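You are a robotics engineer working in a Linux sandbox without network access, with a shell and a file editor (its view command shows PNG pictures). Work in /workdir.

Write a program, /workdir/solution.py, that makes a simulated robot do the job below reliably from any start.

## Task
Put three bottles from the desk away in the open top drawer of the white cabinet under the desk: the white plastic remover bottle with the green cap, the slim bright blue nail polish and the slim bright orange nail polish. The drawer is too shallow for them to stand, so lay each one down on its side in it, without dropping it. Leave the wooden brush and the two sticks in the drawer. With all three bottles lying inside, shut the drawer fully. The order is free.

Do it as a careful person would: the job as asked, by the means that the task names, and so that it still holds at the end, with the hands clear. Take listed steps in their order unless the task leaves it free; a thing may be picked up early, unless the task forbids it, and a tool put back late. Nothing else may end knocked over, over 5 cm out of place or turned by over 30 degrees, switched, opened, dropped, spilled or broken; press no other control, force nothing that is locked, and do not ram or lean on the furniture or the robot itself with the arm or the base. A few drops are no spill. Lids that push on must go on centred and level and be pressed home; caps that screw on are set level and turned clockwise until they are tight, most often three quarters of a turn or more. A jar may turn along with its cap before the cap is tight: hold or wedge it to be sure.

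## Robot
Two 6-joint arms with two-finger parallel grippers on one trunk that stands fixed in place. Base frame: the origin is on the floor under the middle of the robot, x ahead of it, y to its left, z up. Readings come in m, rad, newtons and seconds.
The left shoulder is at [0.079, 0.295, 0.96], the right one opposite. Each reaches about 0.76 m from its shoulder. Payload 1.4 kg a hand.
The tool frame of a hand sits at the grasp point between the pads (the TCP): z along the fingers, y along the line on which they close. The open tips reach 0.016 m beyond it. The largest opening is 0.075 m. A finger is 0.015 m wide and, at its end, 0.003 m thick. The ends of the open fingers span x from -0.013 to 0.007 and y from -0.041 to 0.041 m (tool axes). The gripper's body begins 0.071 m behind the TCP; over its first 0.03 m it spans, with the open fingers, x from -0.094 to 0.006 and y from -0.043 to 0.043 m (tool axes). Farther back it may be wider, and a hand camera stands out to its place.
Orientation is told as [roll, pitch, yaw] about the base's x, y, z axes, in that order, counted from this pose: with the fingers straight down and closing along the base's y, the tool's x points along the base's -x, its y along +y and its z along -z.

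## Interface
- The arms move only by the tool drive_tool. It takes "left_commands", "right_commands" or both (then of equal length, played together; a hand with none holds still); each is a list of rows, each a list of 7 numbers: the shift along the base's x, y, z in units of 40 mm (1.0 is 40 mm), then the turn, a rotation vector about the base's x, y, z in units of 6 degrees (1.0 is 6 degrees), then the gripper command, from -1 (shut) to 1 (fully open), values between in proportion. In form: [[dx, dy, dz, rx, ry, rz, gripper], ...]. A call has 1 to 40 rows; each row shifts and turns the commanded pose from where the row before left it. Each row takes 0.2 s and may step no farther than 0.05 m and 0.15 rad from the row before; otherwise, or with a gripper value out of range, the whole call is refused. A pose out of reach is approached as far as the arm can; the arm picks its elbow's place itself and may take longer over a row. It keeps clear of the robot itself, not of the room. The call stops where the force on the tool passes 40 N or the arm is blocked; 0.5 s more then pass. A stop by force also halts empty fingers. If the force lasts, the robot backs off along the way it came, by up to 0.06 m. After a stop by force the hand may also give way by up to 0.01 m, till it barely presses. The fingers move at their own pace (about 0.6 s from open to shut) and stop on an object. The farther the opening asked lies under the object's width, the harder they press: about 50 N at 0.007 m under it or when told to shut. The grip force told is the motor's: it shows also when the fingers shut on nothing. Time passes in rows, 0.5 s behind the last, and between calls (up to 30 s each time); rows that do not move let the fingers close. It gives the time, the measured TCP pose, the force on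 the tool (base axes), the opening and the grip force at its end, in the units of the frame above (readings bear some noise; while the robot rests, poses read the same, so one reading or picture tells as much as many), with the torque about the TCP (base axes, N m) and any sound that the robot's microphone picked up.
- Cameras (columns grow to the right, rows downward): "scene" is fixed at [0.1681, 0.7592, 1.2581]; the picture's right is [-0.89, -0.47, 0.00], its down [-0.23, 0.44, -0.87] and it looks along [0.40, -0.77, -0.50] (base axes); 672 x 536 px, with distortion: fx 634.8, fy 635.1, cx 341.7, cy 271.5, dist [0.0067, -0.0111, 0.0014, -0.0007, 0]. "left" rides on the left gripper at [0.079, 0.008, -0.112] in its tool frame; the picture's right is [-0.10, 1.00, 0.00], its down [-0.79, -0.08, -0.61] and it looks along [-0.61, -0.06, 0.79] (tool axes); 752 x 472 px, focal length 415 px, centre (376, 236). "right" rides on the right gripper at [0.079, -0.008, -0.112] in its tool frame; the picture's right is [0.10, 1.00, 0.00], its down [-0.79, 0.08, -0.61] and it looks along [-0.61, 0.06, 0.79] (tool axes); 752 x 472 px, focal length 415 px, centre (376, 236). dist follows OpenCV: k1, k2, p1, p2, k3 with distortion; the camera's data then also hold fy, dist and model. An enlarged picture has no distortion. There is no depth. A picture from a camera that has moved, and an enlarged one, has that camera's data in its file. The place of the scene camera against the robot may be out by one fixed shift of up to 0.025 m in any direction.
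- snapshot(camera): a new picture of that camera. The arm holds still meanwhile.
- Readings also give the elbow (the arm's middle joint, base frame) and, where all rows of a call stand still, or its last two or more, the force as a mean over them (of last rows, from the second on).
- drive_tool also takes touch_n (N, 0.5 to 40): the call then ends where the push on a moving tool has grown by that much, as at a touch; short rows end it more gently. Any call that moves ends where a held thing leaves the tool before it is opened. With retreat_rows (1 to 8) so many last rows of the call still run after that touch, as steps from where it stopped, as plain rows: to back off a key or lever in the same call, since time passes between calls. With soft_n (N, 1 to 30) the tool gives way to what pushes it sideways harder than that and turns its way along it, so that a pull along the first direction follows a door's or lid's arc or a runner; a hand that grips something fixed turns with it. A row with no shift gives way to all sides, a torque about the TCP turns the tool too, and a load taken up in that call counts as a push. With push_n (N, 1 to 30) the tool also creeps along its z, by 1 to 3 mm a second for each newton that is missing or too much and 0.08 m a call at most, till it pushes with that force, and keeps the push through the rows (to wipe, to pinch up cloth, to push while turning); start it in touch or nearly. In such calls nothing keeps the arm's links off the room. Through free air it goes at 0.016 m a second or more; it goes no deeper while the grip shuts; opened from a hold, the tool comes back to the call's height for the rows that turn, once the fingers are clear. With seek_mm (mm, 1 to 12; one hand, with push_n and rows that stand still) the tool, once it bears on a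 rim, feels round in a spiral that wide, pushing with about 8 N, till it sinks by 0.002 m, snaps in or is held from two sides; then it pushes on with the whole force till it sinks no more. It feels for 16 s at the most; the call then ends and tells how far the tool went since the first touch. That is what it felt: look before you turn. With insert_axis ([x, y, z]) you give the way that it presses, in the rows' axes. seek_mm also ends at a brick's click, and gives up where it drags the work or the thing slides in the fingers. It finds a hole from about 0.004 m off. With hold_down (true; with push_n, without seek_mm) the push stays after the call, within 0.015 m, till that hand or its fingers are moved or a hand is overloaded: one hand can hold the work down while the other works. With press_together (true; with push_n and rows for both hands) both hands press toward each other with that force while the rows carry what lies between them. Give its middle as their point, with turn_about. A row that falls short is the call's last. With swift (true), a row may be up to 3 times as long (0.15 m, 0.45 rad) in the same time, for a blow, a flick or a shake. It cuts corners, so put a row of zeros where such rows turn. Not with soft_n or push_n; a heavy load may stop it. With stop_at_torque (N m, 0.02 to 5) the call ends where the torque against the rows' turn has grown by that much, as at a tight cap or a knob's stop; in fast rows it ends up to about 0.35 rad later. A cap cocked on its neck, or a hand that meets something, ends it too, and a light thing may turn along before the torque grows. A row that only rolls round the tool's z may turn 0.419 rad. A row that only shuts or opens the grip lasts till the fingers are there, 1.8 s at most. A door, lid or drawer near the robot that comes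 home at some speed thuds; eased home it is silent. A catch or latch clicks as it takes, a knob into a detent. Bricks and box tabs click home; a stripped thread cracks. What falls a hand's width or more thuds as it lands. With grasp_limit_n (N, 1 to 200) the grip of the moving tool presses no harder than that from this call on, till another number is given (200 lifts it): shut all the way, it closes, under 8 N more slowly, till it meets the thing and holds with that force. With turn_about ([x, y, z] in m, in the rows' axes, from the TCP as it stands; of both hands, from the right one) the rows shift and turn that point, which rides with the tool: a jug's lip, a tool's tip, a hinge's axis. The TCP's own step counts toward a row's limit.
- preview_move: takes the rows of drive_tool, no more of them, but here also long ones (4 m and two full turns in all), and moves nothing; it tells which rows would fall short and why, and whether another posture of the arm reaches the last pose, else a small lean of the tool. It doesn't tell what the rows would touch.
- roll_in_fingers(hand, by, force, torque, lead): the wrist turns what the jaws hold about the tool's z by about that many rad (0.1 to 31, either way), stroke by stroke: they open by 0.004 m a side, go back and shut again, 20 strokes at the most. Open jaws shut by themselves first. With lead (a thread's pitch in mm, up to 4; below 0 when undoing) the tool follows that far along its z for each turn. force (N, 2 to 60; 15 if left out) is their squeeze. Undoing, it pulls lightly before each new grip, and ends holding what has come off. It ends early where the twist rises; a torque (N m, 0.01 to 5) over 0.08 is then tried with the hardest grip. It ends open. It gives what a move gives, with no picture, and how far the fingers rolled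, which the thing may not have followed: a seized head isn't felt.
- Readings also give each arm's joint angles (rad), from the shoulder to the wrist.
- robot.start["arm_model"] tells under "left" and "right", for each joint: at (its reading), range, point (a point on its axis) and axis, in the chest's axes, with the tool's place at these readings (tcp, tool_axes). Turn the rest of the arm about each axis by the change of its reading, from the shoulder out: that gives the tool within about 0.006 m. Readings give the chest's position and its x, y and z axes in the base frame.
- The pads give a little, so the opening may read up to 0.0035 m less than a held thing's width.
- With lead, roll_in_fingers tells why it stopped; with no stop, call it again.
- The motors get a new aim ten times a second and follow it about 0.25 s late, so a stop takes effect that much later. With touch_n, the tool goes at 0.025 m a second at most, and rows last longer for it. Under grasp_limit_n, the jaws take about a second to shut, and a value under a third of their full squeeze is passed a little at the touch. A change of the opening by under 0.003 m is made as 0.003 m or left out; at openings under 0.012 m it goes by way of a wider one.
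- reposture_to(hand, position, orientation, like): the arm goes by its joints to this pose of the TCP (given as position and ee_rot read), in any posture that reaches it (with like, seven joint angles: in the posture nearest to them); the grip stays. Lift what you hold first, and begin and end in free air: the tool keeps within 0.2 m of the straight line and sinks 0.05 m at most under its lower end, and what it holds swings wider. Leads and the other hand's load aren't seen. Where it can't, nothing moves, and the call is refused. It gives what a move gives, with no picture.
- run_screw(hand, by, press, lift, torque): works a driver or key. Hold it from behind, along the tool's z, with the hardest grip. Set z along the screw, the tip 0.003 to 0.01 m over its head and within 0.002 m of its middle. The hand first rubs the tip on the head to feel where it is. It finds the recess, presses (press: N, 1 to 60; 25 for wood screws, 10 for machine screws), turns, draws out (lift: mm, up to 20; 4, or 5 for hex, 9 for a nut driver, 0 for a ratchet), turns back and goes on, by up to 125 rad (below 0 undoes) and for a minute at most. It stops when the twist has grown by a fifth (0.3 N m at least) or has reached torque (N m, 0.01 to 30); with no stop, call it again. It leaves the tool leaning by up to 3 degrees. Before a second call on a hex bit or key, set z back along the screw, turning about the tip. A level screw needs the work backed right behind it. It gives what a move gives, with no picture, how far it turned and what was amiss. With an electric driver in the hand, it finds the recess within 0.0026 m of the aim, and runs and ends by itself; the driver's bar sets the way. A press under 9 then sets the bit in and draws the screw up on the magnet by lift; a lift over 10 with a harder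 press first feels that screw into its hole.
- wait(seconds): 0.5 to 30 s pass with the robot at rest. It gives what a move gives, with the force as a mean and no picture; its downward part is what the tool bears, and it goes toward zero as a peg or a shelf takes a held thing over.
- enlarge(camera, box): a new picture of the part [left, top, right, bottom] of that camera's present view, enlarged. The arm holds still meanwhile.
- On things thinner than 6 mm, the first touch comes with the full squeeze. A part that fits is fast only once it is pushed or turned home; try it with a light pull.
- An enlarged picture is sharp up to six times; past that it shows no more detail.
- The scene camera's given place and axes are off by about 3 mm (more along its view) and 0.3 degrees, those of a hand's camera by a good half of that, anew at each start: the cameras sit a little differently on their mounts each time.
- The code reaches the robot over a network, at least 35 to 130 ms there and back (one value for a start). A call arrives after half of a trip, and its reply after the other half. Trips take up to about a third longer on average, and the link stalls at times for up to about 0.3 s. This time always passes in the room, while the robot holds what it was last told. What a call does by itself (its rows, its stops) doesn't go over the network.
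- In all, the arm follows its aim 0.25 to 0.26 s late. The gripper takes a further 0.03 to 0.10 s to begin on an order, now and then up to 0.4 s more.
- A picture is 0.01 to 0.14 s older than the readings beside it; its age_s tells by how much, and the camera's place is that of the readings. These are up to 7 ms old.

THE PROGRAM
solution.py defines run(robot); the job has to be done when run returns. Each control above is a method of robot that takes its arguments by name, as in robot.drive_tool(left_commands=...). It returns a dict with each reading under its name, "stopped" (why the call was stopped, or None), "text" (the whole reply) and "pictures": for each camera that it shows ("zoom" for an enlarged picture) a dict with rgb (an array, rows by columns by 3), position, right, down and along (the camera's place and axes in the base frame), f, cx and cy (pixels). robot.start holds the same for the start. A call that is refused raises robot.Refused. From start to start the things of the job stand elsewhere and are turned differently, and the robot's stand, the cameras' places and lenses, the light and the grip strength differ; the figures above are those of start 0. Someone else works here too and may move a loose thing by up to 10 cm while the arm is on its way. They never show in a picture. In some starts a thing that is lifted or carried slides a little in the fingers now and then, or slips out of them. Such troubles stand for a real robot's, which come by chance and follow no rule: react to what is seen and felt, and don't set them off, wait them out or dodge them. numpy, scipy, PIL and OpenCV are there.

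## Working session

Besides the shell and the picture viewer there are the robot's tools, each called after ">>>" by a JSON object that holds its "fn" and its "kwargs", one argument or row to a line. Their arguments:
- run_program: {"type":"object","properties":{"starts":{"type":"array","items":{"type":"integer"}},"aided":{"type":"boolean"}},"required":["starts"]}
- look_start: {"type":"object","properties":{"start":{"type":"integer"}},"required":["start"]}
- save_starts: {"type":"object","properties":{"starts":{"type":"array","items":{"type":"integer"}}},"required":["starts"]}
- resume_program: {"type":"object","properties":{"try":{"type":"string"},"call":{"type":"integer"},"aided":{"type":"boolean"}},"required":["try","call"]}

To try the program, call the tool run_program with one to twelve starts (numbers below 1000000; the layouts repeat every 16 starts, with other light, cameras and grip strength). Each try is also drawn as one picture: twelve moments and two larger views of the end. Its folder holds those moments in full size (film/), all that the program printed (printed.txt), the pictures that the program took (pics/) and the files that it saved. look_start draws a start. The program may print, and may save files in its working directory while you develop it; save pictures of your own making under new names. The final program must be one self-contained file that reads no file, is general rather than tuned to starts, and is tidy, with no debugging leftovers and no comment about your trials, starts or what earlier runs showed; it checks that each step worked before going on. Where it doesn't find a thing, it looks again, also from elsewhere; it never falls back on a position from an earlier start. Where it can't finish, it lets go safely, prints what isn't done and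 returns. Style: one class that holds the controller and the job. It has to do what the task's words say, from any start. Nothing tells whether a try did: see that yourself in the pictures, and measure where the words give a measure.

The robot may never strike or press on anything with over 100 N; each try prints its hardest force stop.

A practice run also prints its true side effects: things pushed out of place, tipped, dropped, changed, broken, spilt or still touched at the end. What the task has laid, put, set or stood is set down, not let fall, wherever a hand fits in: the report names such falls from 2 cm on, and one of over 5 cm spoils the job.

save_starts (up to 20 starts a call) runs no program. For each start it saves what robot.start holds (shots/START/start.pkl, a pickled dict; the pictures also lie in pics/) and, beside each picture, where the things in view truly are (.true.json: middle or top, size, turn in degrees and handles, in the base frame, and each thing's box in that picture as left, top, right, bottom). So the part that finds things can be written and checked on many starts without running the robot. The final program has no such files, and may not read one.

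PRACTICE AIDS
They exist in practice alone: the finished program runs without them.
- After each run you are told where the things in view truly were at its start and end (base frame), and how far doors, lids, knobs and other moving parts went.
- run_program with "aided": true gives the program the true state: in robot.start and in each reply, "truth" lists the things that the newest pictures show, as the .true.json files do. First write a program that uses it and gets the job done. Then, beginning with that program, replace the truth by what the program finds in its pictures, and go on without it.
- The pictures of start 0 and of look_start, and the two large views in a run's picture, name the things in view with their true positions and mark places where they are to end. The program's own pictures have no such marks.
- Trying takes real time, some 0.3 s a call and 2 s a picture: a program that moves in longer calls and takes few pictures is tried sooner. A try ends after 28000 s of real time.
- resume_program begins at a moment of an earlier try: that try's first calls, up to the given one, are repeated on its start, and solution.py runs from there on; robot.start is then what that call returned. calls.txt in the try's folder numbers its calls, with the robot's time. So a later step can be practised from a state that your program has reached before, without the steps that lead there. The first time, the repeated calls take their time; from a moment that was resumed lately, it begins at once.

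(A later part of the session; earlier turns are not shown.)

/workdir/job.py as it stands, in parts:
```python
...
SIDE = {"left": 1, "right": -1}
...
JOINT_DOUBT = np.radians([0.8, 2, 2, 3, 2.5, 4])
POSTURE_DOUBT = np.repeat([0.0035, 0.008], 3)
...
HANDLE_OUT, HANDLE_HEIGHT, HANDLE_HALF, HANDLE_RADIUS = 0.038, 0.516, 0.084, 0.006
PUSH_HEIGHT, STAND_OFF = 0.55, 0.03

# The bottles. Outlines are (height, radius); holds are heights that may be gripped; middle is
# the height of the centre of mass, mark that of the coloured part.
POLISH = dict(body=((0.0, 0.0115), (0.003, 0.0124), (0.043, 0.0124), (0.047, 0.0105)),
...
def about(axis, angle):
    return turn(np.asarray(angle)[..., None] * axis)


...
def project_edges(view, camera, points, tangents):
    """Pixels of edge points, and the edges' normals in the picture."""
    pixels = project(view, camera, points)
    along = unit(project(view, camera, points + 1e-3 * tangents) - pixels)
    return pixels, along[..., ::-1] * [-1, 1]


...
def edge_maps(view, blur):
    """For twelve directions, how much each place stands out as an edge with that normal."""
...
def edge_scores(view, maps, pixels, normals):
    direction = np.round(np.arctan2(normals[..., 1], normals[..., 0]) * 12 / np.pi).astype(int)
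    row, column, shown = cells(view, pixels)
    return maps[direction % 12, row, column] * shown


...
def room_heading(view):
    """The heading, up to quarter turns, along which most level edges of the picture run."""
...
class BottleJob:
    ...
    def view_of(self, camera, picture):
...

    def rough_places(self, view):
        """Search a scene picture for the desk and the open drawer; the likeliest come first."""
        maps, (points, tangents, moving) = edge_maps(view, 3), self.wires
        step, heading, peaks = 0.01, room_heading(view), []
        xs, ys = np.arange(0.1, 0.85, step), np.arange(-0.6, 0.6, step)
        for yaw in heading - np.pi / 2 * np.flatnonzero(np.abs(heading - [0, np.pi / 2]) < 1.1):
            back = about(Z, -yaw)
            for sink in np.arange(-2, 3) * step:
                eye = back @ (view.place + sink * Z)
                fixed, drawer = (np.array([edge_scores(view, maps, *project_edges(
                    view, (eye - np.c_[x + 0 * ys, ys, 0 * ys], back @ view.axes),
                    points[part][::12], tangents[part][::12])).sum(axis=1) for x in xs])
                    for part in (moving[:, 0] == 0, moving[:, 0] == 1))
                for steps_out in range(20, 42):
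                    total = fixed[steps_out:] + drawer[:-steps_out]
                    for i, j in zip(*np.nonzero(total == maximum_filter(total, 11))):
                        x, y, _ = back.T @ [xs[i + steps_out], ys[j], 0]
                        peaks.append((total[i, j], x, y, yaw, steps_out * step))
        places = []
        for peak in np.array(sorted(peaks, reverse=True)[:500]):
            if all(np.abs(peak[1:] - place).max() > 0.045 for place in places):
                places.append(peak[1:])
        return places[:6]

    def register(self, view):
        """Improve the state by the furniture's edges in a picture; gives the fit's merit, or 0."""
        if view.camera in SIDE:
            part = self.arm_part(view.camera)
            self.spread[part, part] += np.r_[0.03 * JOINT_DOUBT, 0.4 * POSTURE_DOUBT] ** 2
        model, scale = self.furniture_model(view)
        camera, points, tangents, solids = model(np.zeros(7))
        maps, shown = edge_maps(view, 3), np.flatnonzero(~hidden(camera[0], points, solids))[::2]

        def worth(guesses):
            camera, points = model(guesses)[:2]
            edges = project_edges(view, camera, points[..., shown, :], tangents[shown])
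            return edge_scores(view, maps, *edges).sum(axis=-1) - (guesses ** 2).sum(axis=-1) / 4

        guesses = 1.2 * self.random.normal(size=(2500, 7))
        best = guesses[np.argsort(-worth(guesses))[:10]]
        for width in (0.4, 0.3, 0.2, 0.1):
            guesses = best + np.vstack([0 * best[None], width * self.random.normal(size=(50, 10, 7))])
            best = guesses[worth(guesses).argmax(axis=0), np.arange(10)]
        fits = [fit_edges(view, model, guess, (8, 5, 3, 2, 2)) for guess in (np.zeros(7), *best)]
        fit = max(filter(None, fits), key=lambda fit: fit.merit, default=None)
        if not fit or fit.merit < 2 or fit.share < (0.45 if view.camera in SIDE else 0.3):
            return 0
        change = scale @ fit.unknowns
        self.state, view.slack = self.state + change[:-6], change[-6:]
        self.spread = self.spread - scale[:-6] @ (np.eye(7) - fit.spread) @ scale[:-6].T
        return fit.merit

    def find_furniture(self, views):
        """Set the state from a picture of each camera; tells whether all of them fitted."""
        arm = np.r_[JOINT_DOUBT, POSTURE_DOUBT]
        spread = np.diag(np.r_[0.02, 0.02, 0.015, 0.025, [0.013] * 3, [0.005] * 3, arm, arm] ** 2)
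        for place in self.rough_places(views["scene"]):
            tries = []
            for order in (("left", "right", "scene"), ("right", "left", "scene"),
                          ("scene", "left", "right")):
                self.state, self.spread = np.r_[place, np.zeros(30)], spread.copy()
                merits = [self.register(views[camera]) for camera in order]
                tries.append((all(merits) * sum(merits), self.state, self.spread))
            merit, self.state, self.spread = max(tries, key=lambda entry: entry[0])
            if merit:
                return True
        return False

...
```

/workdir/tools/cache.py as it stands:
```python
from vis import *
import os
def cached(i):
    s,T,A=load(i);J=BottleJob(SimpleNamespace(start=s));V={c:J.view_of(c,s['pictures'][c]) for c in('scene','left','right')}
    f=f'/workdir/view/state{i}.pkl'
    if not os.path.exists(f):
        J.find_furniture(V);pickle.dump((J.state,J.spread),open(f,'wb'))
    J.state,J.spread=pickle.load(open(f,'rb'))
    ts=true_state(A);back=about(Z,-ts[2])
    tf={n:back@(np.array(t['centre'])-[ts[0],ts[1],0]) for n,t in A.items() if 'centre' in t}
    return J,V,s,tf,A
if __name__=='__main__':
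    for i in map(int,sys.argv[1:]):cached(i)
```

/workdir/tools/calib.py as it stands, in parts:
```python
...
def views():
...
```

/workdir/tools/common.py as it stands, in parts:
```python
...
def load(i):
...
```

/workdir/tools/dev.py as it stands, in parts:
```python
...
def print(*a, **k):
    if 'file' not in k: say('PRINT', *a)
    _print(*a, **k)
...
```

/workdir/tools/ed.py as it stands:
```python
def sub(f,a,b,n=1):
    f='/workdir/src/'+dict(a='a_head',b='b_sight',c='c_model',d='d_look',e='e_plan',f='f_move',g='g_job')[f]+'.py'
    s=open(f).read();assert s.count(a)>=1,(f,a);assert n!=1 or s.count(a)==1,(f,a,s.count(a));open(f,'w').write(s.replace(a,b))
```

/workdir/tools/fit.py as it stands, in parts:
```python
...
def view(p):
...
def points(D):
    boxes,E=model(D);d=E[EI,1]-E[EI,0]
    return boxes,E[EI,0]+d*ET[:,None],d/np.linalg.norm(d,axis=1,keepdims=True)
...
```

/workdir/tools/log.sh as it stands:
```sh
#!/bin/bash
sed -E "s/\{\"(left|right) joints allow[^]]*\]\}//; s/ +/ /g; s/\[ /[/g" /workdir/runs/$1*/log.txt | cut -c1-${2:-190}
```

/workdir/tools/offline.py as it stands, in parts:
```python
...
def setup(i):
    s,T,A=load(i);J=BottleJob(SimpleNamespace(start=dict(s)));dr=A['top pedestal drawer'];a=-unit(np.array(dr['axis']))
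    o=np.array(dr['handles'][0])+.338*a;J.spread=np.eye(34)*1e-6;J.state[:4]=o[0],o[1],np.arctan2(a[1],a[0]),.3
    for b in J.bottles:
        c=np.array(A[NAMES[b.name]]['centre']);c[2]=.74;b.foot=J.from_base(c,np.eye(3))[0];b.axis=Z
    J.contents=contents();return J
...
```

```bash
cd /workdir && tools/log.sh 017_start2407 170 | head -48 | grep -v contents; echo; tools/log.sh 017_start320002 150 | head -40 | grep -v contents
```

```text
 remo OK S l0.45/1.00 r1.84 s0.70 [64.9 -96. 739.4] [0 0 100]
SURVEY real 128s
 route right (1.3s) to [-405.7 -695.4 999.4] q [8. -17. 115. 77. -0. -0.] clear [33. 34. 14. -20. -61. -103. -139. -159. -159.]
 #1 t29 r n12 d [-36.4 -211.9 -15.2] at [-405.1 -695.6 1001.1] F [2.8, 0.1, 3.4] op 74.9 g0.0 
 route left (2.9s) to [-290.4 -4.6 849.3] q [20. 24. 107. 49. 1. 11.] clear [192. 193. 194. 190. 175. 157. 141. 131. 130.]
 #2 t33 l n13 d [17.4 201.5 -130.4] at [-290.9 -5. 848.4] F [-3.8, -2.3, -0.1] op 74.9 g0.0 
 LOOK left pic1 (7.0s) merit 0 hits 116 share 0.42 prior 1.9 out 387.4 tool moved [0. 0. 0.]
 LOOK scene pic2 (6.8s) merit 11 hits 236 share 0.40 prior 0.0 out 387.5 tool moved 
 remo CONF S l0.42/1.00 r1.81 s0.71 [64.5 -98. 739.9] [0 0 100]
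 remo OK S l0.45/1.00 r1.85 s0.71 [65.1 -95.6 739.6] [0 0 100]
 route left (1.8s) to [-74.7 -8.2 957.2] q [13. 44. 51. 59. 4. 6.] clear [129. 139. 165. 181. 171. 168. 151. 140. 138.]
 #5 t47 l n13 d [214.4 -7.2 108.6] at [-75.8 -7.4 956. ] F [-5.4, -0.3, -1.8] op 74.9 g0.1 
 LOOK left pic3 (5.6s) merit 0 hits 7 share 0.23 prior 0.2 out 387.5 tool moved [0. 0. 0.]
 LOOK scene pic4 (8.0s) merit 11 hits 231 share 0.39 prior 0.0 out 387.7 tool moved 
 remo CONF S l0.40/1.00 r1.81 s0.71 [64.2 -99.3 740.1] [0 0 100]
 remo OK S l0.44/1.00 r1.82 s0.71 [65.2 -95.2 739.7] [0 0 100]
 remo unconf S l0.35/0.85 r1.12 s0.39 [56.7 -116. 740.8] [0 0 100]
 route left (1.5s) to [-75.6 62.4 934.9] q [18. 39. 67. 41. -8. -14.] clear [139. 138. 138. 140. 144. 151. 156. 160. 161.]
 #8 t60 l n9 d [1.4 73.7 -11.2] at [-74. 61.2 936.4] F [11.5, 4.0, 1.9] op 74.9 g0.1 
 LOOK left pic5 (3.5s) merit 5 hits 42 share 0.74 prior 0.5 out 387.6 tool moved [5.5 -2.3 0.8]
 route left (0.6s) to [-61.1 -90.4 957.2] q [5. 46. 46. 65. 13. 27.] clear [155. 153. 146. 133. 121. 123. 122. 116. 115.]
 #10 t67 l n14 d [8. -154. 10.8] at [-61.6 -89.1 955.9] F [-4.2, -0.2, -0.5] op 74.9 g0.0 
 LOOK left pic6 (2.9s) merit 0 hits 24 share 0.42 prior 0.1 out 387.6 tool moved [0. 0. 0.]
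 remo CONF S l0.50/1.00 r1.40 s0.35 [62.1 -121.4 741.6] [0 -1 100]
 route left (1.5s) to [-56.4 -111.8 934.9] q [-4. 42. 60. 54. -24. -44.] clear [122. 122. 122. 111. 98. 88. 83. 82. 82.]
 #12 t76 l n16 d [6.2 -22. -12.2] at [-55.9 -111.9 934.9] F [-2.2, 0.2, -1.7] op 74.9 g0.2 
 LOOK left pic7 (3.4s) merit 8 hits 102 share 0.80 prior 0.1 out 387.6 tool moved [0.3 -0.3 -0.3]
 remo CONF S l0.47/0.91 r1.28 s0.55 [63. -117.1 743.3] [0 -1 100]
 route left (1.3s) to [-82.8 75.3 934.9] q [26. 47. 51. 59. 28. 47.] clear [82. 82. 86. 97. 122. 154. 170. 177. 179.]
 #14 t86 l n17 d [-27.6 189.9 -8. ] at [-83.5 73.8 936. ] F [-11.3, -8.6, -4.0] op 74.9 g0.0 
 LOOK left pic8 (2.7s) merit 6 hits 45 share 0.62 prior 0.6 out 387.6 tool moved [2.3 -0.8 1.9]
 remo unconf S l-0.07/0.37 r0.51 s0.56 [59.8 -113.2 740.2] [0 0 100]
 route left (0.9s) to [-223.1 58.7 720.6] q [27. 42. 113. 6. 6. 15.] clear [181. 176. 160. 137. 119. 128. 118. 109. 108.]
 #16 t93 l n14 d [-146. -16.9 -217.9] at [-223.3 58.7 720.8] F [-1.5, -0.7, 1.6] op 74.9 g0.0 
 LOOK left pic9 (4.1s) merit 0 hits 109 share 0.40 prior 2.3 out 387.6 tool moved [0. 0. 0.]
 route left (2.1s) to [-224.7 -79.8 720.6] q [7. 36. 125. -1. 2. 4.] clear [109. 109. 108. 107. 107. 109. 112. 110. 110.]
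 #18 t100 l n9 d [4.3 -138.7 8.8] at [-225. -79.8 720.7] F [1.4, 1.3, -1.4] op 74.9 g0.0 
 LOOK left pic10 (6.7s) merit 0 hits 107 share 0.43 prior 0.6 out 387.6 tool moved [0. 0. 0.]

 oran OK S l0.81/1.00 r2.20 s0.56 [1.9 -317.9 739.8] [0 0 100]
 remo OK S l0.60/1.00 r1.79 s0.63 [1.8 -229.4 739.9] [0 0 100]
SURVEY real 99s
 route right (2.5s) to [-400.5 -588.9 997.6] q [9. -17. 115. 77. 0. 0.] clear [45. 44. 44. 32. 8. -18. -41. -56. -59.]
 #1 t21 r n9 d [-68.5 -123.6 -5.7] at [-400. -589. 998.1] F [1.5, 2.0, 2.4] op 75.2 g0.0 
 route left (2.4s) to [-274. 7.3 849.5] q [3. 25. 107. 51. -1. 3.] clear [170. 168. 166. 167. 173. 159. 150. 146. 146.]
 #2 t24 l n12 d [60.2 183.9 -132.5] at [-274.4 7.1 847.6] F [-4.4, -1.1, 0.0] op 75.2 g0.1 
 LOOK left pic1 (5.1s) merit 0 hits 110 share 0.42 prior 0.7 out 355.7 tool moved [0. 0. 0.]
 LOOK scene pic2 (4.7s) merit 12 hits 310 share 0.50 prior 0.1 out 355.2 tool moved 
 oran CONF S l0.80/1.00 r2.18 s0.57 [1.7 -317.6 739.8] [0 0 100]
 oran OK S l0.80/1.00 r2.18 s0.57 [1.9 -317.2 739.6] [0 0 100]
 remo CONF S l0.60/1.00 r1.79 s0.64 [1.5 -230.7 740. ] [0 0 100]
 remo OK S l0.59/1.00 r1.79 s0.65 [1.7 -229.9 739.8] [0 0 100]
 oran unconf S l-0.26/0.82 r0.56 s0.66 [-8.8 -326. 739.3] [0 0 100]
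 route left (2.6s) to [-74.8 3. 957.5] q [2. 42. 55. 59. -0. 2.] clear [144. 153. 176. 187. 181. 187. 195. 200. 200.]
 #5 t37 l n12 d [199. -5.1 103.5] at [-76.4 3.3 959.1] F [-6.8, 0.5, -2.9] op 75.2 g0.0 
 LOOK left pic3 (6.4s) merit 0 hits 7 share 0.34 prior 0.0 out 355.2 tool moved [0. 0. 0.]
 LOOK scene pic4 (9.9s) merit 12 hits 308 share 0.49 prior 0.1 out 354.8 tool moved 
 oran CONF S l0.78/1.00 r2.13 s0.57 [1.7 -317.6 739.7] [0 0 100]
 oran OK S l0.78/1.00 r2.14 s0.57 [1.5 -318.1 740. ] [0 0 100]
 remo CONF S l0.59/1.00 r1.82 s0.62 [0.9 -232.6 740. ] [0 0 100]
 remo OK S l0.59/1.00 r1.82 s0.62 [1.4 -230.7 739.7] [0 0 100]
 remo unconf S l-0.04/0.34 r0.48 s0.69 [-4.4 -249.7 741.5] [0 0 100]
 route left (2.2s) to [-67. 104.8 957.5] q [12. 50. 41. 66. -5. -7.] clear [202. 203. 203. 201. 200. 199. 199. 200. 200.]
 #8 t48 l n7 d [8.3 103.8 -2. ] at [-66.4 105.5 957.2] F [-13.8, -1.9, -4.5] op 75.2 g0.1 
 LOOK left pic5 (4.8s) merit 0 None out 354.8 tool moved [0. 0. 0.]
 route left (1.4s) to [-64.9 -99.1 957.5] q [-9. 48. 44. 65. 4. 11.] clear [200. 200. 201. 203. 204. 172. 141. 125. 122.]
 #10 t55 l n12 d [5.9 -207.4 0.9] at [-63.7 -99.6 959.2] F [-4.7, 0.8, -1.1] op 75.2 g0.2 
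 LOOK left pic6 (4.4s) merit 0 hits 17 share 0.49 prior 0.2 out 354.8 tool moved [0. 0. 0.]
 oran unconf S l-0.40/1.00 r1.11 s0.65 [-1.8 -337.4 740.8] [0 0 100]
 remo CONF S l0.50/1.00 r1.58 s0.51 [-3.8 -253.3 743.1] [-1 -1 100]
 remo OK S l0.50/1.00 r1.55 s0.54 [-1.1 -256.2 741.2] [-1 -1 100]
 route left (1.2s) to [-65.1 -101.8 935.2] q [-15. 48. 51. 62. -29. -49.] clear [138. 136. 132. 128. 124. 122. 122. 123. 123.]
 #12 t63 l n15 d [-4.1 -0.2 -13.9] at [-63.3 -101.5 935.5] F [5.0, -0.4, -0.3] op 75.2 g0.0 
```

>>> {"fn": "save_starts", "kwargs": {
  "starts": [2407,320002,777769]
}}

```text
shots/2407: start.pkl, pics/000_scene.true.json, pics/000_right.true.json, pics/000_left.true.json
shots/320002: start.pkl, pics/000_scene.true.json, pics/000_right.true.json, pics/000_left.true.json
shots/777769: start.pkl, pics/000_scene.true.json, pics/000_right.true.json, pics/000_left.true.json
```

```bash
cd /workdir/tools && export OMP_NUM_THREADS=1 OPENBLAS_NUM_THREADS=1 && cat common.py bot.py | head -60; sed -n '/^def hidden/,/^def paint_maps/p' ../src/b_sight.py; python - <<'E'
import cv2,numpy as np
ims=[cv2.resize(cv2.imread(f'/workdir/shots/{s}/pics/000_{c}.png'),(560,400)) for s in(2407,320002) for c in('scene','left','right')]
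cv2.imwrite('/workdir/view/a.png',np.vstack([np.hstack(ims[:3]),np.hstack(ims[3:])]))
E
```

```text
import json,pickle,numpy as np,cv2
from scipy.spatial.transform import Rotation as Rot
def load(i):
    s=pickle.load(open(f'/workdir/shots/{i}/start.pkl','rb'))
    T={}
    for c in ('scene','left','right'):
        T[c]={t['name']:t for t in json.load(open(f'/workdir/shots/{i}/pics/000_{c}.true.json'))['things']}
    A={}
    for c in T:
        for n,t in T[c].items(): A.setdefault(n,t)
    return s,T,A
def proj(p,X):
    X=np.atleast_2d(X)-np.array(p['position'])
    x=X@np.array(p['right']);y=X@np.array(p['down']);z=X@np.array(p['along'])
    x=x/z;y=y/z
    if 'dist' in p:
        k1,k2,p1,p2,k3=p['dist'];r2=x*x+y*y;g=1+k1*r2+k2*r2*r2+k3*r2**3
        x,y=x*g+2*p1*x*y+p2*(r2+2*x*x),y*g+p1*(r2+2*y*y)+2*p2*x*y
    return np.c_[p['cx']+p['f']*x,p['cy']+p.get('fy',p['f'])*y]
def pic(path):
    p=json.load(open(path.replace('.png','.json')));p['rgb']=cv2.imread(path)[:,:,::-1].copy()
    for k in('position','right','down','along'):p[k]=np.array(p[k])
    return p
def moved(p,d):
    R=Rot.from_rotvec(d[3:6]).as_matrix();q=dict(p);q['position']=np.array(p['position'])+d[:3]
    for k in('right','down','along'):q[k]=R@np.array(p[k])
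    return q
from cache import *
NAMES={'orange nail polish':'tangerine nail polish','blue nail polish':'cobalt nail polish','remover bottle':'polish remover bottle'}
def drawb(im,J,v,b,f,col=(0,255,255)):
    cam=J.camera_of(v)
    for p in project(v,cam,bottle_wires(b,f.foot,f.axis,cam[0])[0]):cv2.circle(im,(int(p[0]*16),int(p[1]*16)),10,col,-1,cv2.LINE_AA,4)
if __name__=='__main__':
  for i in map(int,sys.argv[1:]):
    J,V,s,tf,A=cached(i)
    for c,v in V.items():
        J.paint(v);o=f'{i:2d} {c[0]}';t=time.time()
        for b in J.bottles:
            f=J.find_bottle(v,b);tr=np.r_[tf[NAMES[b.name]][:2],DESK_TOP]
            o+=' | '+(f"{'S' if f.axis[2]>.7 else 'L'} l{f.likeness:5.2f} r{f.rating:4.2f} s{f.share:.2f} "+' '.join(f'{x:4.0f}' for x in (f.foot-tr)*1000) if f else ' '*34)
        print(o,round(time.time()-t,1),flush=True)
def hidden(eye, points, solids):
    """Whether a solid, taken as a box, lies between the eye and each point."""
    covered = np.zeros(points.shape[:-1], bool)
    for solid in solids:
        start, ray = (eye - solid.centre) @ solid.axes, (points - eye) @ solid.axes + 1e-9
        a, b = ((side * (solid.half - 7e-4) - start) / ray for side in (1, -1))
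        enter, leave = np.minimum(a, b).max(axis=-1), np.maximum(a, b).min(axis=-1)
        covered |= (enter < leave) & (enter < 1) & (leave > 0)
    return covered


def mask_gripper(view, mount, opening):
    """Mark the part of a hand's picture that its own gripper fills."""
    x, z = np.array(FINGER_OUTLINE).T
    thick = np.interp(z, [-0.05, -0.012, 0.016], [0.024, 0.011, 0.003])
    parts = [np.vstack([np.c_[x, side * (opening / 2 + out), z] for out in (0 * thick, thick)])
             for side in (1, -1)]
    parts.append(np.array([(x, y, z) for x, z in ((0.008, -0.064), (-0.09, -0.035), (-0.09, -0.09))
                           for y in (-0.06, 0.06)]))
    covered = np.zeros(view.free.shape, np.uint8)
    for part in parts:
        cv2.fillConvexPoly(covered, cv2.convexHull(project(view, mount, part).astype(np.int32)), 1)
    view.free = cv2.dilate(covered, np.ones((13, 13), np.uint8)) == 0


def edge_maps(view, blur):
    """For twelve directions, how much each place stands out as an edge with that normal."""
    maps = []
    for angle in np.arange(12) * np.pi / 12:
        c, s = np.float32(np.cos(angle)), np.float32(np.sin(angle))
        across = np.linalg.norm(c * view.gx + s * view.gy, axis=2)
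        along = np.linalg.norm(c * view.gy - s * view.gx, axis=2)
        strength = np.maximum(across - 2 * along - 0.003, 0)
        strength = strength / (strength + 0.015) * view.free
        maps.append(cv2.GaussianBlur(strength, (0, 0), blur)
                    - cv2.GaussianBlur(strength, (0, 0), 4 * blur))
    return np.array(maps)


def edge_scores(view, maps, pixels, normals):
    direction = np.round(np.arctan2(normals[..., 1], normals[..., 0]) * 12 / np.pi).astype(int)
    row, column, shown = cells(view, pixels)
    return maps[direction % 12, row, column] * shown


def nearest_edges(view, pixels, normals, grain, reach):
    """The edge next to each pixel, within reach grains along its normal, and how clear it is."""
    steps = np.arange(-reach - 1, reach + 1.01, 0.5)
    along = np.arange(-3, 3.1, 1.5)[:, None] * (normals[:, ::-1] * [-1, 1])[:, None, None]
    strides = normals * grain[:, None]
    grid = pixels[:, None, None] + steps[:, None, None] * strides[:, None, None] + along
    flat = grid.reshape(len(grid), -1, 2).astype(np.float32)
    slope = sum(cv2.remap(part, flat, None, cv2.INTER_LINEAR, borderMode=cv2.BORDER_REPLICATE)
                * normals[:, i, None, None] for i, part in enumerate((view.gx, view.gy)))
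    slope = np.linalg.norm(slope.reshape(grid.shape[:3] + (3,)).mean(axis=2), axis=-1)
    before, middle, after = slope[:, :-2], slope[:, 1:-1], slope[:, 2:]
    peak = (middle >= before) & (middle > after)
    merit = peak * middle / (middle + 0.02) * np.exp(-0.5 * (steps[1:-1] / (0.6 * reach)) ** 2)
    best = np.arange(len(pixels)), merit.argmax(axis=1)
    a, b, c = before[best], middle[best], after[best]
    offset = steps[1:-1][best[1]] + np.clip((a - c) / np.minimum(a - 2 * b + c, -1e-9), -1, 1) / 4
    return pixels + offset[:, None] * strides, np.clip((b - 0.004) / (b + 0.01), 0, 1) * peak[best]


def fit_edges(view, model, guess, reaches):
    """Fit a wire model to a picture, or give None if too little of it shows.

    The unknowns have a standard normal prior. model(unknowns) gives the camera, the edge
    points, their tangents, and the solids that may hide them.
    """
    nudges = np.vstack([0 * guess, 1e-3 * np.eye(len(guess))])
    for reach in reaches:
        camera, points, tangents, solids = model(guess)
        pixels, normals = project_edges(view, camera, points, tangents)
        seen = cells(view, pixels)[2] & ~hidden(camera[0], points, solids)
        if seen.sum() < 12:
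            return None
        grain = np.clip(0.3 / np.linalg.norm(points[seen] - camera[0], axis=1), 1, 3)
        found, clearness = nearest_edges(view, pixels[seen], normals[seen], grain, reach)
        pixels = project(view, *model(guess + nudges)[:2])[:, seen]
        misses = ((pixels - found) * normals[seen]).sum(axis=-1) / grain
        miss, slopes = misses[0], (misses[1:] - misses[0]) / 1e-3
        for _ in range(4):
            weighted = slopes * clearness / (1 + (4 * miss / reach) ** 2) / (4 * grain)
            certainty = weighted @ slopes.T + np.eye(len(guess))
            step = np.linalg.solve(certainty, weighted @ miss + guess)
            guess, miss = guess - step, miss - step @ slopes
    hits = clearness * np.exp(-miss ** 2 / 2)
    patch = np.unique(found // 10 @ [1, 1000], return_inverse=True)[1]
    evidence = (hits / np.bincount(patch)[patch]).sum() / 6
    return SimpleNamespace(unknowns=guess, spread=np.linalg.inv(certainty), hits=hits.sum(),
                           share=hits.mean(), merit=evidence - guess @ guess / 2)


def furniture_wires():
    """Points on the furniture's edges with the drawer shut, their tangents, and which move."""
    def across(x, z, right, left):
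        return (x, right, z), (x, left, z)

    moving = [across(x, z, -half, half) for x, z, half in (
        (0, PANEL_TOP, PANEL_HALF), (PANEL_THICK, PANEL_TOP, PANEL_HALF),
        (0, PANEL_UNDER, PANEL_HALF), (INNER_FRONT, RIM, INNER_HALF),
        (INNER_FRONT, FLOOR, INNER_HALF))]
    fixed = [across(DESK_EDGE, DESK_TOP, DESK_END, 0.7), across(DESK_EDGE, DESK_UNDER, DESK_END, 0.7),
             across(APRON_FRONT, APRON_UNDER, -0.2, 0.6),
             across(0, BOARD_UNDER, -PANEL_HALF, PANEL_HALF),
             across(0, BOARD_TOP, -PANEL_HALF, PANEL_HALF),
             ((DESK_EDGE, DESK_END, DESK_TOP), (0.35, DESK_END, DESK_TOP))]
    for side in (1, -1):
        panel, inner, outer = side * PANEL_HALF, side * INNER_HALF, side * OUTER_HALF
        moving += [((0, panel, PANEL_TOP), (PANEL_THICK, panel, PANEL_TOP)),
                   ((0, panel, PANEL_UNDER), (0, panel, PANEL_TOP)),
                   ((PANEL_THICK, panel, PANEL_UNDER), (PANEL_THICK, panel, PANEL_TOP)),
                   ((INNER_FRONT, inner, RIM), (0.38, inner, RIM)),
                   ((PANEL_THICK, outer, RIM), (0.38, outer, RIM)),
                   ((INNER_FRONT, inner, FLOOR), (0.38, inner, FLOOR))]
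        fixed.append(((0, panel, BOARD_UNDER), (0, panel, BOARD_TOP)))
    rows = []
    for i, (a, b) in enumerate(np.array(moving + fixed, float)):
        count = 4 * max(4, int(np.linalg.norm(b - a) / 0.01))
        rows += [np.r_[a + (b - a) * (k + 0.5) / count, unit(b - a), i < len(moving)]
                 for k in range(count)]
    rows = np.array(rows)
    return rows[:, :3], rows[:, 3:6], rows[:, 6:] * X


def room_heading(view):
    """The heading, up to quarter turns, along which most level edges of the picture run."""
    slope = np.stack([view.gx[..., 0], view.gy[..., 0]], axis=-1)
    xx, xy, yy = (cv2.GaussianBlur(slope[..., i] * slope[..., j], (0, 0), 3)
                  for i, j in ((0, 0), (0, 1), (1, 1)))
    clearness = np.hypot(xx - yy, 2 * xy) / (xx + yy + 1e-4)
    row, column = np.nonzero(clearness > 0.7)
    angle = np.arctan2(2 * xy, xx - yy)[row, column] / 2
    rays = np.c_[(np.c_[column, row] - view.centre) / view.f, np.ones(len(row))] @ view.axes.T
    planes = np.cross(rays, np.c_[-np.sin(angle), np.cos(angle), 0 * angle] @ view.axes.T)
    headings = np.arctan2(planes[:, 1], planes[:, 0])[unit(rays)[:, 2] < -0.4]
    tried = np.radians(np.arange(0, 90, 0.5))
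    return max(tried, key=lambda h: np.exp(50 * (np.cos(4 * (headings - h)) - 1)).sum())


def paint_maps(view, white):
```

View /workdir/view/a.png

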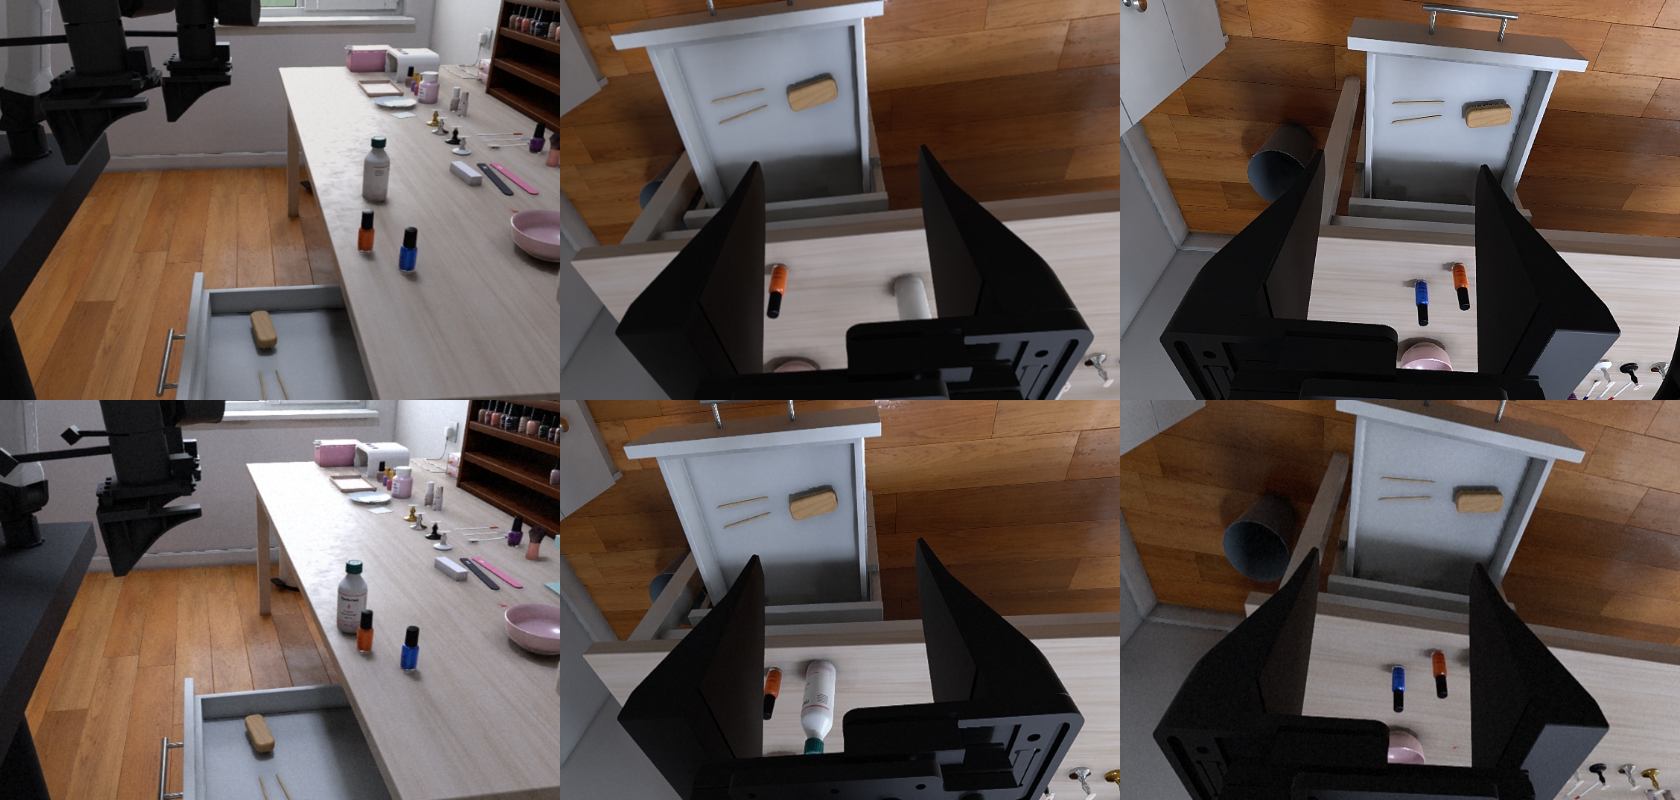

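>>> {"fn": "save_starts", "kwargs": {
  "starts": [200,201,202,203,204,205,206,207,208,209,210,211,212,213,214,215,216,217,218,219]
}}

```text
shots/200: start.pkl, pics/000_scene.true.json, pics/000_right.true.json, pics/000_left.true.json
shots/201: start.pkl, pics/000_scene.true.json, pics/000_right.true.json, pics/000_left.true.json
shots/202: start.pkl, pics/000_scene.true.json, pics/000_right.true.json, pics/000_left.true.json
shots/203: start.pkl, pics/000_scene.true.json, pics/000_right.true.json, pics/000_left.true.json
shots/204: start.pkl, pics/000_scene.true.json, pics/000_right.true.json, pics/000_left.true.json
shots/205: start.pkl, pics/000_scene.true.json, pics/000_right.true.json, pics/000_left.true.json
shots/206: start.pkl, pics/000_scene.true.json, pics/000_right.true.json, pics/000_left.true.json
shots/207: start.pkl, pics/000_scene.true.json, pics/000_right.true.json, pics/000_left.true.json
shots/208: start.pkl, pics/000_scene.true.json, pics/000_right.true.json, pics/000_left.true.json
shots/209: start.pkl, pics/000_scene.true.json, pics/000_right.true.json, pics/000_left.true.json
shots/210: start.pkl, pics/000_scene.true.json, pics/000_right.true.json, pics/000_left.true.json
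shots/211: start.pkl, pics/000_scene.true.json, pics/000_right.true.json, pics/000_left.true.json
shots/212: start.pkl, pics/000_scene.true.json, pics/000_right.true.json, pics/000_left.true.json
shots/213: start.pkl, pics/000_scene.true.json, pics/000_right.true.json, pics/000_left.true.json
shots/214: start.pkl, pics/000_scene.true.json, pics/000_right.true.json, pics/000_left.true.json
shots/215: start.pkl, pics/000_scene.true.json, pics/000_right.true.json, pics/000_left.true.json
shots/216: start.pkl, pics/000_scene.true.json, pics/000_right.true.json, pics/000_left.true.json
shots/217: start.pkl, pics/000_scene.true.json, pics/000_right.true.json, pics/000_left.true.json
shots/218: start.pkl, pics/000_scene.true.json, pics/000_right.true.json, pics/000_left.true.json
shots/219: start.pkl, pics/000_scene.true.json, pics/000_right.true.json, pics/000_left.true.json
```

>>> {"fn": "save_starts", "kwargs": {
  "starts": [220,221,222,223,224,225,226,227,228,229,230,231,232,233,234,235,236,237,238,239]
}}

```text
shots/220: start.pkl, pics/000_scene.true.json, pics/000_right.true.json, pics/000_left.true.json
shots/221: start.pkl, pics/000_scene.true.json, pics/000_right.true.json, pics/000_left.true.json
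shots/222: start.pkl, pics/000_scene.true.json, pics/000_right.true.json, pics/000_left.true.json
shots/223: start.pkl, pics/000_scene.true.json, pics/000_right.true.json, pics/000_left.true.json
shots/224: start.pkl, pics/000_scene.true.json, pics/000_right.true.json, pics/000_left.true.json
shots/225: start.pkl, pics/000_scene.true.json, pics/000_right.true.json, pics/000_left.true.json
shots/226: start.pkl, pics/000_scene.true.json, pics/000_right.true.json, pics/000_left.true.json
shots/227: start.pkl, pics/000_scene.true.json, pics/000_right.true.json, pics/000_left.true.json
shots/228: start.pkl, pics/000_scene.true.json, pics/000_right.true.json, pics/000_left.true.json
shots/229: start.pkl, pics/000_scene.true.json, pics/000_right.true.json, pics/000_left.true.json
shots/230: start.pkl, pics/000_scene.true.json, pics/000_right.true.json, pics/000_left.true.json
shots/231: start.pkl, pics/000_scene.true.json, pics/000_right.true.json, pics/000_left.true.json
shots/232: start.pkl, pics/000_scene.true.json, pics/000_right.true.json, pics/000_left.true.json
shots/233: start.pkl, pics/000_scene.true.json, pics/000_right.true.json, pics/000_left.true.json
shots/234: start.pkl, pics/000_scene.true.json, pics/000_right.true.json, pics/000_left.true.json
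shots/235: start.pkl, pics/000_scene.true.json, pics/000_right.true.json, pics/000_left.true.json
shots/236: start.pkl, pics/000_scene.true.json, pics/000_right.true.json, pics/000_left.true.json
shots/237: start.pkl, pics/000_scene.true.json, pics/000_right.true.json, pics/000_left.true.json
shots/238: start.pkl, pics/000_scene.true.json, pics/000_right.true.json, pics/000_left.true.json
shots/239: start.pkl, pics/000_scene.true.json, pics/000_right.true.json, pics/000_left.true.json
```

>>> {"fn": "save_starts", "kwargs": {
  "starts": [240,241,242,243,244,245,246,247,248,249,250,251,252,253,254,255,256,257,258,259]
}}

```text
shots/240: start.pkl, pics/000_scene.true.json, pics/000_right.true.json, pics/000_left.true.json
shots/241: start.pkl, pics/000_scene.true.json, pics/000_right.true.json, pics/000_left.true.json
shots/242: start.pkl, pics/000_scene.true.json, pics/000_right.true.json, pics/000_left.true.json
shots/243: start.pkl, pics/000_scene.true.json, pics/000_right.true.json, pics/000_left.true.json
shots/244: start.pkl, pics/000_scene.true.json, pics/000_right.true.json, pics/000_left.true.json
shots/245: start.pkl, pics/000_scene.true.json, pics/000_right.true.json, pics/000_left.true.json
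shots/246: start.pkl, pics/000_scene.true.json, pics/000_right.true.json, pics/000_left.true.json
shots/247: start.pkl, pics/000_scene.true.json, pics/000_right.true.json, pics/000_left.true.json
shots/248: start.pkl, pics/000_scene.true.json, pics/000_right.true.json, pics/000_left.true.json
shots/249: start.pkl, pics/000_scene.true.json, pics/000_right.true.json, pics/000_left.true.json
shots/250: start.pkl, pics/000_scene.true.json, pics/000_right.true.json, pics/000_left.true.json
shots/251: start.pkl, pics/000_scene.true.json, pics/000_right.true.json, pics/000_left.true.json
shots/252: start.pkl, pics/000_scene.true.json, pics/000_right.true.json, pics/000_left.true.json
shots/253: start.pkl, pics/000_scene.true.json, pics/000_right.true.json, pics/000_left.true.json
shots/254: start.pkl, pics/000_scene.true.json, pics/000_right.true.json, pics/000_left.true.json
shots/255: start.pkl, pics/000_scene.true.json, pics/000_right.true.json, pics/000_left.true.json
shots/256: start.pkl, pics/000_scene.true.json, pics/000_right.true.json, pics/000_left.true.json
shots/257: start.pkl, pics/000_scene.true.json, pics/000_right.true.json, pics/000_left.true.json
shots/258: start.pkl, pics/000_scene.true.json, pics/000_right.true.json, pics/000_left.true.json
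shots/259: start.pkl, pics/000_scene.true.json, pics/000_right.true.json, pics/000_left.true.json
```

```bash
cd /workdir/tools && export OMP_NUM_THREADS=1 OPENBLAS_NUM_THREADS=1 && python - <<'E'
import re
from ed import sub
s=open('/workdir/src/d_look.py').read()
old=s[s.index('    def rough_places'):s.index('    def register')]
new='''    def place_scores(self, view, yaw):
        """How well a picture suits each cell of the search grid, for furniture with this heading."""
        maps, (points, tangents, moving) = edge_maps(view, 3), self.wires
        outs, xs, ys = SEARCH_GRID
        if view.camera in SIDE:
            errors = [(0, twist) for twist in np.radians(np.linspace(-7.5, 7.5, 7))]
        else:
            errors = [(sink, 0) for sink in np.linspace(-0.02, 0.02, 5)]
        scores = []
        for sink, twist in errors:
            eye, axes = about(Z, -yaw) @ (view.place + sink * Z), about(Z, twist - yaw) @ view.axes
            fixed, drawer = (np.array([edge_scores(view, maps, *project_edges(
                view, (eye - 0.01 * np.c_[x + 0 * ys, ys, 0 * ys], axes),
                points[part][::12], tangents[part][::12])).sum(axis=1) for x in range(xs[-1] + 1)])
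                for part in (moving[:, 0] == 0, moving[:, 0] == 1))
            scores.append(fixed[xs] + drawer[xs - outs[:, None]])
        scores = np.max(scores, axis=0)
        return maximum_filter(scores, (3, 11, 11)) if view.camera in SIDE else scores

    def rough_places(self, views):
        """Search the pictures for the desk and the open drawer; the likeliest places come first."""
        heading, peaks = room_heading(views["scene"]), []
        for yaw in heading - np.pi / 2 * np.flatnonzero(np.abs(heading - [0, np.pi / 2]) < 1.1):
            total = sum(self.place_scores(view, yaw) for view in views.values())
            for cell in np.argwhere(total == maximum_filter(total, 9)):
                out, x, y = (0.01 * axis[i] for axis, i in zip(SEARCH_GRID, cell))
                peaks.append((total[tuple(cell)], *(about(Z, yaw) @ [x, y, 0])[:2], yaw, out))
        return [peak[1:] for peak in sorted(peaks, reverse=True)[:5]]

'''
sub('d',old,new)
sub('d','self.rough_places(views["scene"])','self.rough_places(views)')
sub('a','''PUSH_HEIGHT, STAND_OFF = 0.55, 0.03
''','''PUSH_HEIGHT, STAND_OFF = 0.55, 0.03
# Where to search for it, in cm: how far the drawer is out, and the cabinet's x and y.
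SEARCH_GRID = np.arange(20, 42), np.arange(42, 85), np.arange(-60, 60)
''')
E
./build.sh dev; cat > rough.py <<'E'
from offline import *
import job
for i in map(int,sys.argv[1:]):
    T=setup(i);s=load(i)[0];J=BottleJob(SimpleNamespace(start=s));t=time.time()
    V={c:J.view_of(c,p) for c,p in s['pictures'].items()}
    src=__import__('inspect').getsource(BottleJob.rough_places).replace('peak[1:]','peak');ns=dict(vars(job));exec(__import__('textwrap').dedent(src),ns)
    P=np.array(ns['rough_places'](J,V));e=P[:,1:]-T.state[:4]
    print(i,' | '.join(f'{p[0]:.1f}:'+' '.join(f'{x*1000:.0f}' for x in d) for p,d in zip(P[:3],e)),round(time.time()-t),flush=True)
E
(python rough.py 2407 320002 0 1 2 3 4 5 6 7 > /tmp/o1.txt & python rough.py 8 9 10 11 12 13 14 15 21 37 > /tmp/o2.txt; wait; cat /tmp/o1.txt /tmp/o2.txt)
```

```text
2407 71.2:10 0 0 0 | 55.3:10 350 0 20 | 52.5:10 0 0 -90 6
320002 79.4:10 10 0 0 | 64.7:10 10 0 -90 | 61.7:10 350 0 20 5
0 67.6:0 -10 0 0 | 58.8:0 -10 0 -80 | 45.4:0 -270 0 0 5
1 73.4:-1 -5 9 0 | 40.2:-27 -365 9 -10 | 36.7:-23 295 9 10 5
2 80.2:10 10 0 0 | 59.0:10 10 0 -90 | 55.0:10 160 0 0 5
3 106.3:10 20 0 0 | 91.3:0 0 0 110 | 85.9:0 0 0 -90 6
4 91.8:-0 6 9 0 | 64.8:-120 5 9 -100 | 40.7:-3 286 9 0 6
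5 84.2:3 18 9 0 | 66.5:3 18 9 -80 | 64.3:-47 67 9 -70 11
6 81.4:-10 0 0 0 | 54.0:-10 170 0 20 | 52.7:-10 340 0 0 5
7 78.8:-1 -5 9 0 | 57.2:-70 -15 9 -10 | 53.9:6 346 9 10 5
8 76.4:10 -20 0 0 | 62.3:10 -20 0 -80 | 61.4:-90 -20 0 -100 5
9 97.5:0 20 0 10 | 62.6:0 360 0 10 | 61.3:-70 20 0 -60 5
10 68.4:-10 10 0 0 | 45.6:100 0 0 110 | 42.9:-40 -180 0 0 5
11 82.9:19 -4 9 10 | 56.3:-91 -5 9 -100 | 48.7:169 27 9 110 5
12 74.9:9 -24 9 10 | 55.4:-81 -5 9 -80 | 50.8:109 -14 9 110 5
13 96.6:-10 10 0 0 | 69.4:-70 10 0 -60 | 64.4:0 370 0 0 5
14 84.2:-10 15 9 0 | 61.3:100 16 9 110 | 40.0:3 -264 9 10 5
15 90.1:10 14 -9 0 | 65.8:10 14 -9 -80 | 58.3:-90 15 -9 -100 5
21 69.0:-11 4 9 0 | 57.7:-68 46 9 -70 | 56.5:-25 -24 9 -80 11
37 76.8:3 4 9 -10 | 59.8:17 4 9 -90 | 47.3:94 69 9 10 11
```

```bash
cd /workdir/tools && export OMP_NUM_THREADS=1 OPENBLAS_NUM_THREADS=1 && cat > full.py <<'E'
from offline import *
import job
_fe=job.fit_edges;F=[]
def fe(v,m,g,r):
    f=_fe(v,m,g,r)
    if f:F.append(f)
    return f
job.fit_edges=fe
N=int(sys.argv[1])
for i in map(int,sys.argv[2:]):
    T=setup(i);s=load(i)[0];J=BottleJob(SimpleNamespace(start=s));t=time.time()
    V={c:J.view_of(c,p) for c,p in s['pictures'].items()};P=J.rough_places(V);o=[]
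    arm=np.r_[JOINT_DOUBT,POSTURE_DOUBT];spread=np.diag(np.r_[0.02,0.02,0.015,0.025,[0.013]*3,[0.005]*3,arm,arm]**2)
    for p in P[:N]:
        J.state,J.spread=np.r_[p,np.zeros(30)],spread.copy();r=[]
        for c in('left','right','scene'):
            F.clear();m=J.register(V[c]);f=max(F,key=lambda f:f.merit,default=None);r.append(f'{f.merit:3.0f}/{f.share:.2f}' if f else '  -/    ')
        o.append(' '.join(r)+' '+' '.join(f'{x*1000:4.0f}' for x in J.state[:4]-T.state[:4]))
    print(i,' | '.join(o),round(time.time()-t),flush=True)
E
(timeout 560 python full.py 3 2407 320002 200 201 202 203 204 205 206 207 > /tmp/o1.txt & timeout 560 python full.py 3 208 209 210 211 212 213 214 215 229 245 > /tmp/o2.txt; wait; cat /tmp/o1.txt /tmp/o2.txt)
```

```text
2407  49/0.74  43/0.79  18/0.67    6    0    1   -0 |  24/0.52  17/0.47  10/0.41    4  342    1   22 |  34/0.55  27/0.57  12/0.52    8    4    1  -83 11
320002  49/0.78  41/0.75  20/0.72    9   -5    2    0 |  32/0.56  30/0.59  15/0.53   11   -5    3  -71 |  25/0.51  18/0.46  13/0.53   12  340    3   20 11
200  48/0.77  34/0.80  30/0.69    4    0    2    0 |  33/0.58  32/0.62  25/0.57    5   -1    4  -78 |  28/0.52  19/0.42  17/0.47  -78    4    1  -68 12
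201  45/0.76  45/0.76  25/0.69   -1   -0   -3   -0 |  29/0.55  31/0.56  18/0.44  100   -1   -4  103 |  24/0.39  27/0.43  15/0.41   10 -212   -2    4 12
202  48/0.78  43/0.75  22/0.67    6    2    2   -1 |  26/0.46  28/0.44  12/0.39    6 -190    1    2 |  26/0.50  16/0.40   9/0.48   13  348    1  -26 11
203  47/0.75  39/0.70  23/0.64   -9   -0   -2   -1 |  42/0.74  39/0.70  23/0.65   -5   -0   -2   -1 |  40/0.75  40/0.70  22/0.64  -13   -1   -2   -1 12
204  48/0.77  43/0.80  26/0.68   -8   -3    2   -0 |  29/0.51  29/0.56  16/0.51  -94    1    3  -85 |  35/0.57  28/0.54  18/0.48  -10   -4   -0  -63 12
205  39/0.69  34/0.72  23/0.70    1    0   -1    0 |  29/0.52  27/0.56  17/0.70   -1   43   -1   -1 |  22/0.38  14/0.40  13/0.47   -3  291    2   -7 12
206  43/0.77  44/0.74  38/0.72    4    1   -0   -0 |  27/0.47  29/0.49  16/0.36  -85   -6    1  -79 |  33/0.62  28/0.50  23/0.49  -50    2   -1  -46 11
207  34/0.59  32/0.59  16/0.61    4    2   -5   22 |  26/0.55  26/0.53  14/0.40   72    4   -6   71 |  22/0.40  14/0.45  14/0.45    1  346   -5   26 11
208  41/0.80  46/0.79  18/0.62   -0   -0   -3    0 |  21/0.52  17/0.58  14/0.43   -1  332   -2   -1 |  19/0.41  30/0.54  10/0.49  -96  -10   -5  -88 11
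209  47/0.74  44/0.76  18/0.66   -6    0    0   -0 |  33/0.70  29/0.74  16/0.52   -7    1    0  108 |  31/0.52  28/0.50   7/0.39  -99   -0   -5  -89 11
210  47/0.76  39/0.77  21/0.66    8   -1    3   -0 |  31/0.71  30/0.78  19/0.56    9   -2    2   92 |  19/0.43  22/0.56  13/0.33    6 -341    2   12 11
211  39/0.79  40/0.76  22/0.74   -1    3    1   -0 |  33/0.58  29/0.54  16/0.49   -0    3    1  -73 |  26/0.46  25/0.48  13/0.51   -3 -132    0   -1 12
212  39/0.69  37/0.73  27/0.77   -6   -4   -0   -1 |  30/0.57  30/0.59  18/0.59  -36   -3    4  -28 |  26/0.53  28/0.58  17/0.62   53   -5   -4   67 11
213  39/0.72  28/0.80  38/0.69    6    3   -3   -1 |  34/0.72  27/0.79  37/0.68    6    3   -2   -1 |  22/0.48  12/0.43  24/0.52  -29    5   -4 -115 17
214  48/0.74  43/0.77  24/0.66    0   -1   -2   -0 |  35/0.58  30/0.55  18/0.54  -21   -1    2  -41 |  28/0.53  31/0.57  19/0.55    2    9   -1  -73 11
215  50/0.77  23/0.76  19/0.54    3    6    4    0 |  30/0.52  13/0.48   9/0.32 -121   -7    7 -118 |  31/0.57  13/0.45  15/0.30  104    5   13  105 11
229  39/0.75  23/0.76  42/0.74    7    1    0   -1 |  23/0.58   6/0.36  28/0.46 -113 -124    0  -36 |  23/0.55   6/0.34  29/0.46 -106 -130   -0  -65 16
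245  41/0.79  32/0.75  30/0.75    8    2    3   -1 |  33/0.63  25/0.56  22/0.57    9    3    2 -103 |  24/0.51  16/0.47  20/0.55  -26   17    1  -70 17
```

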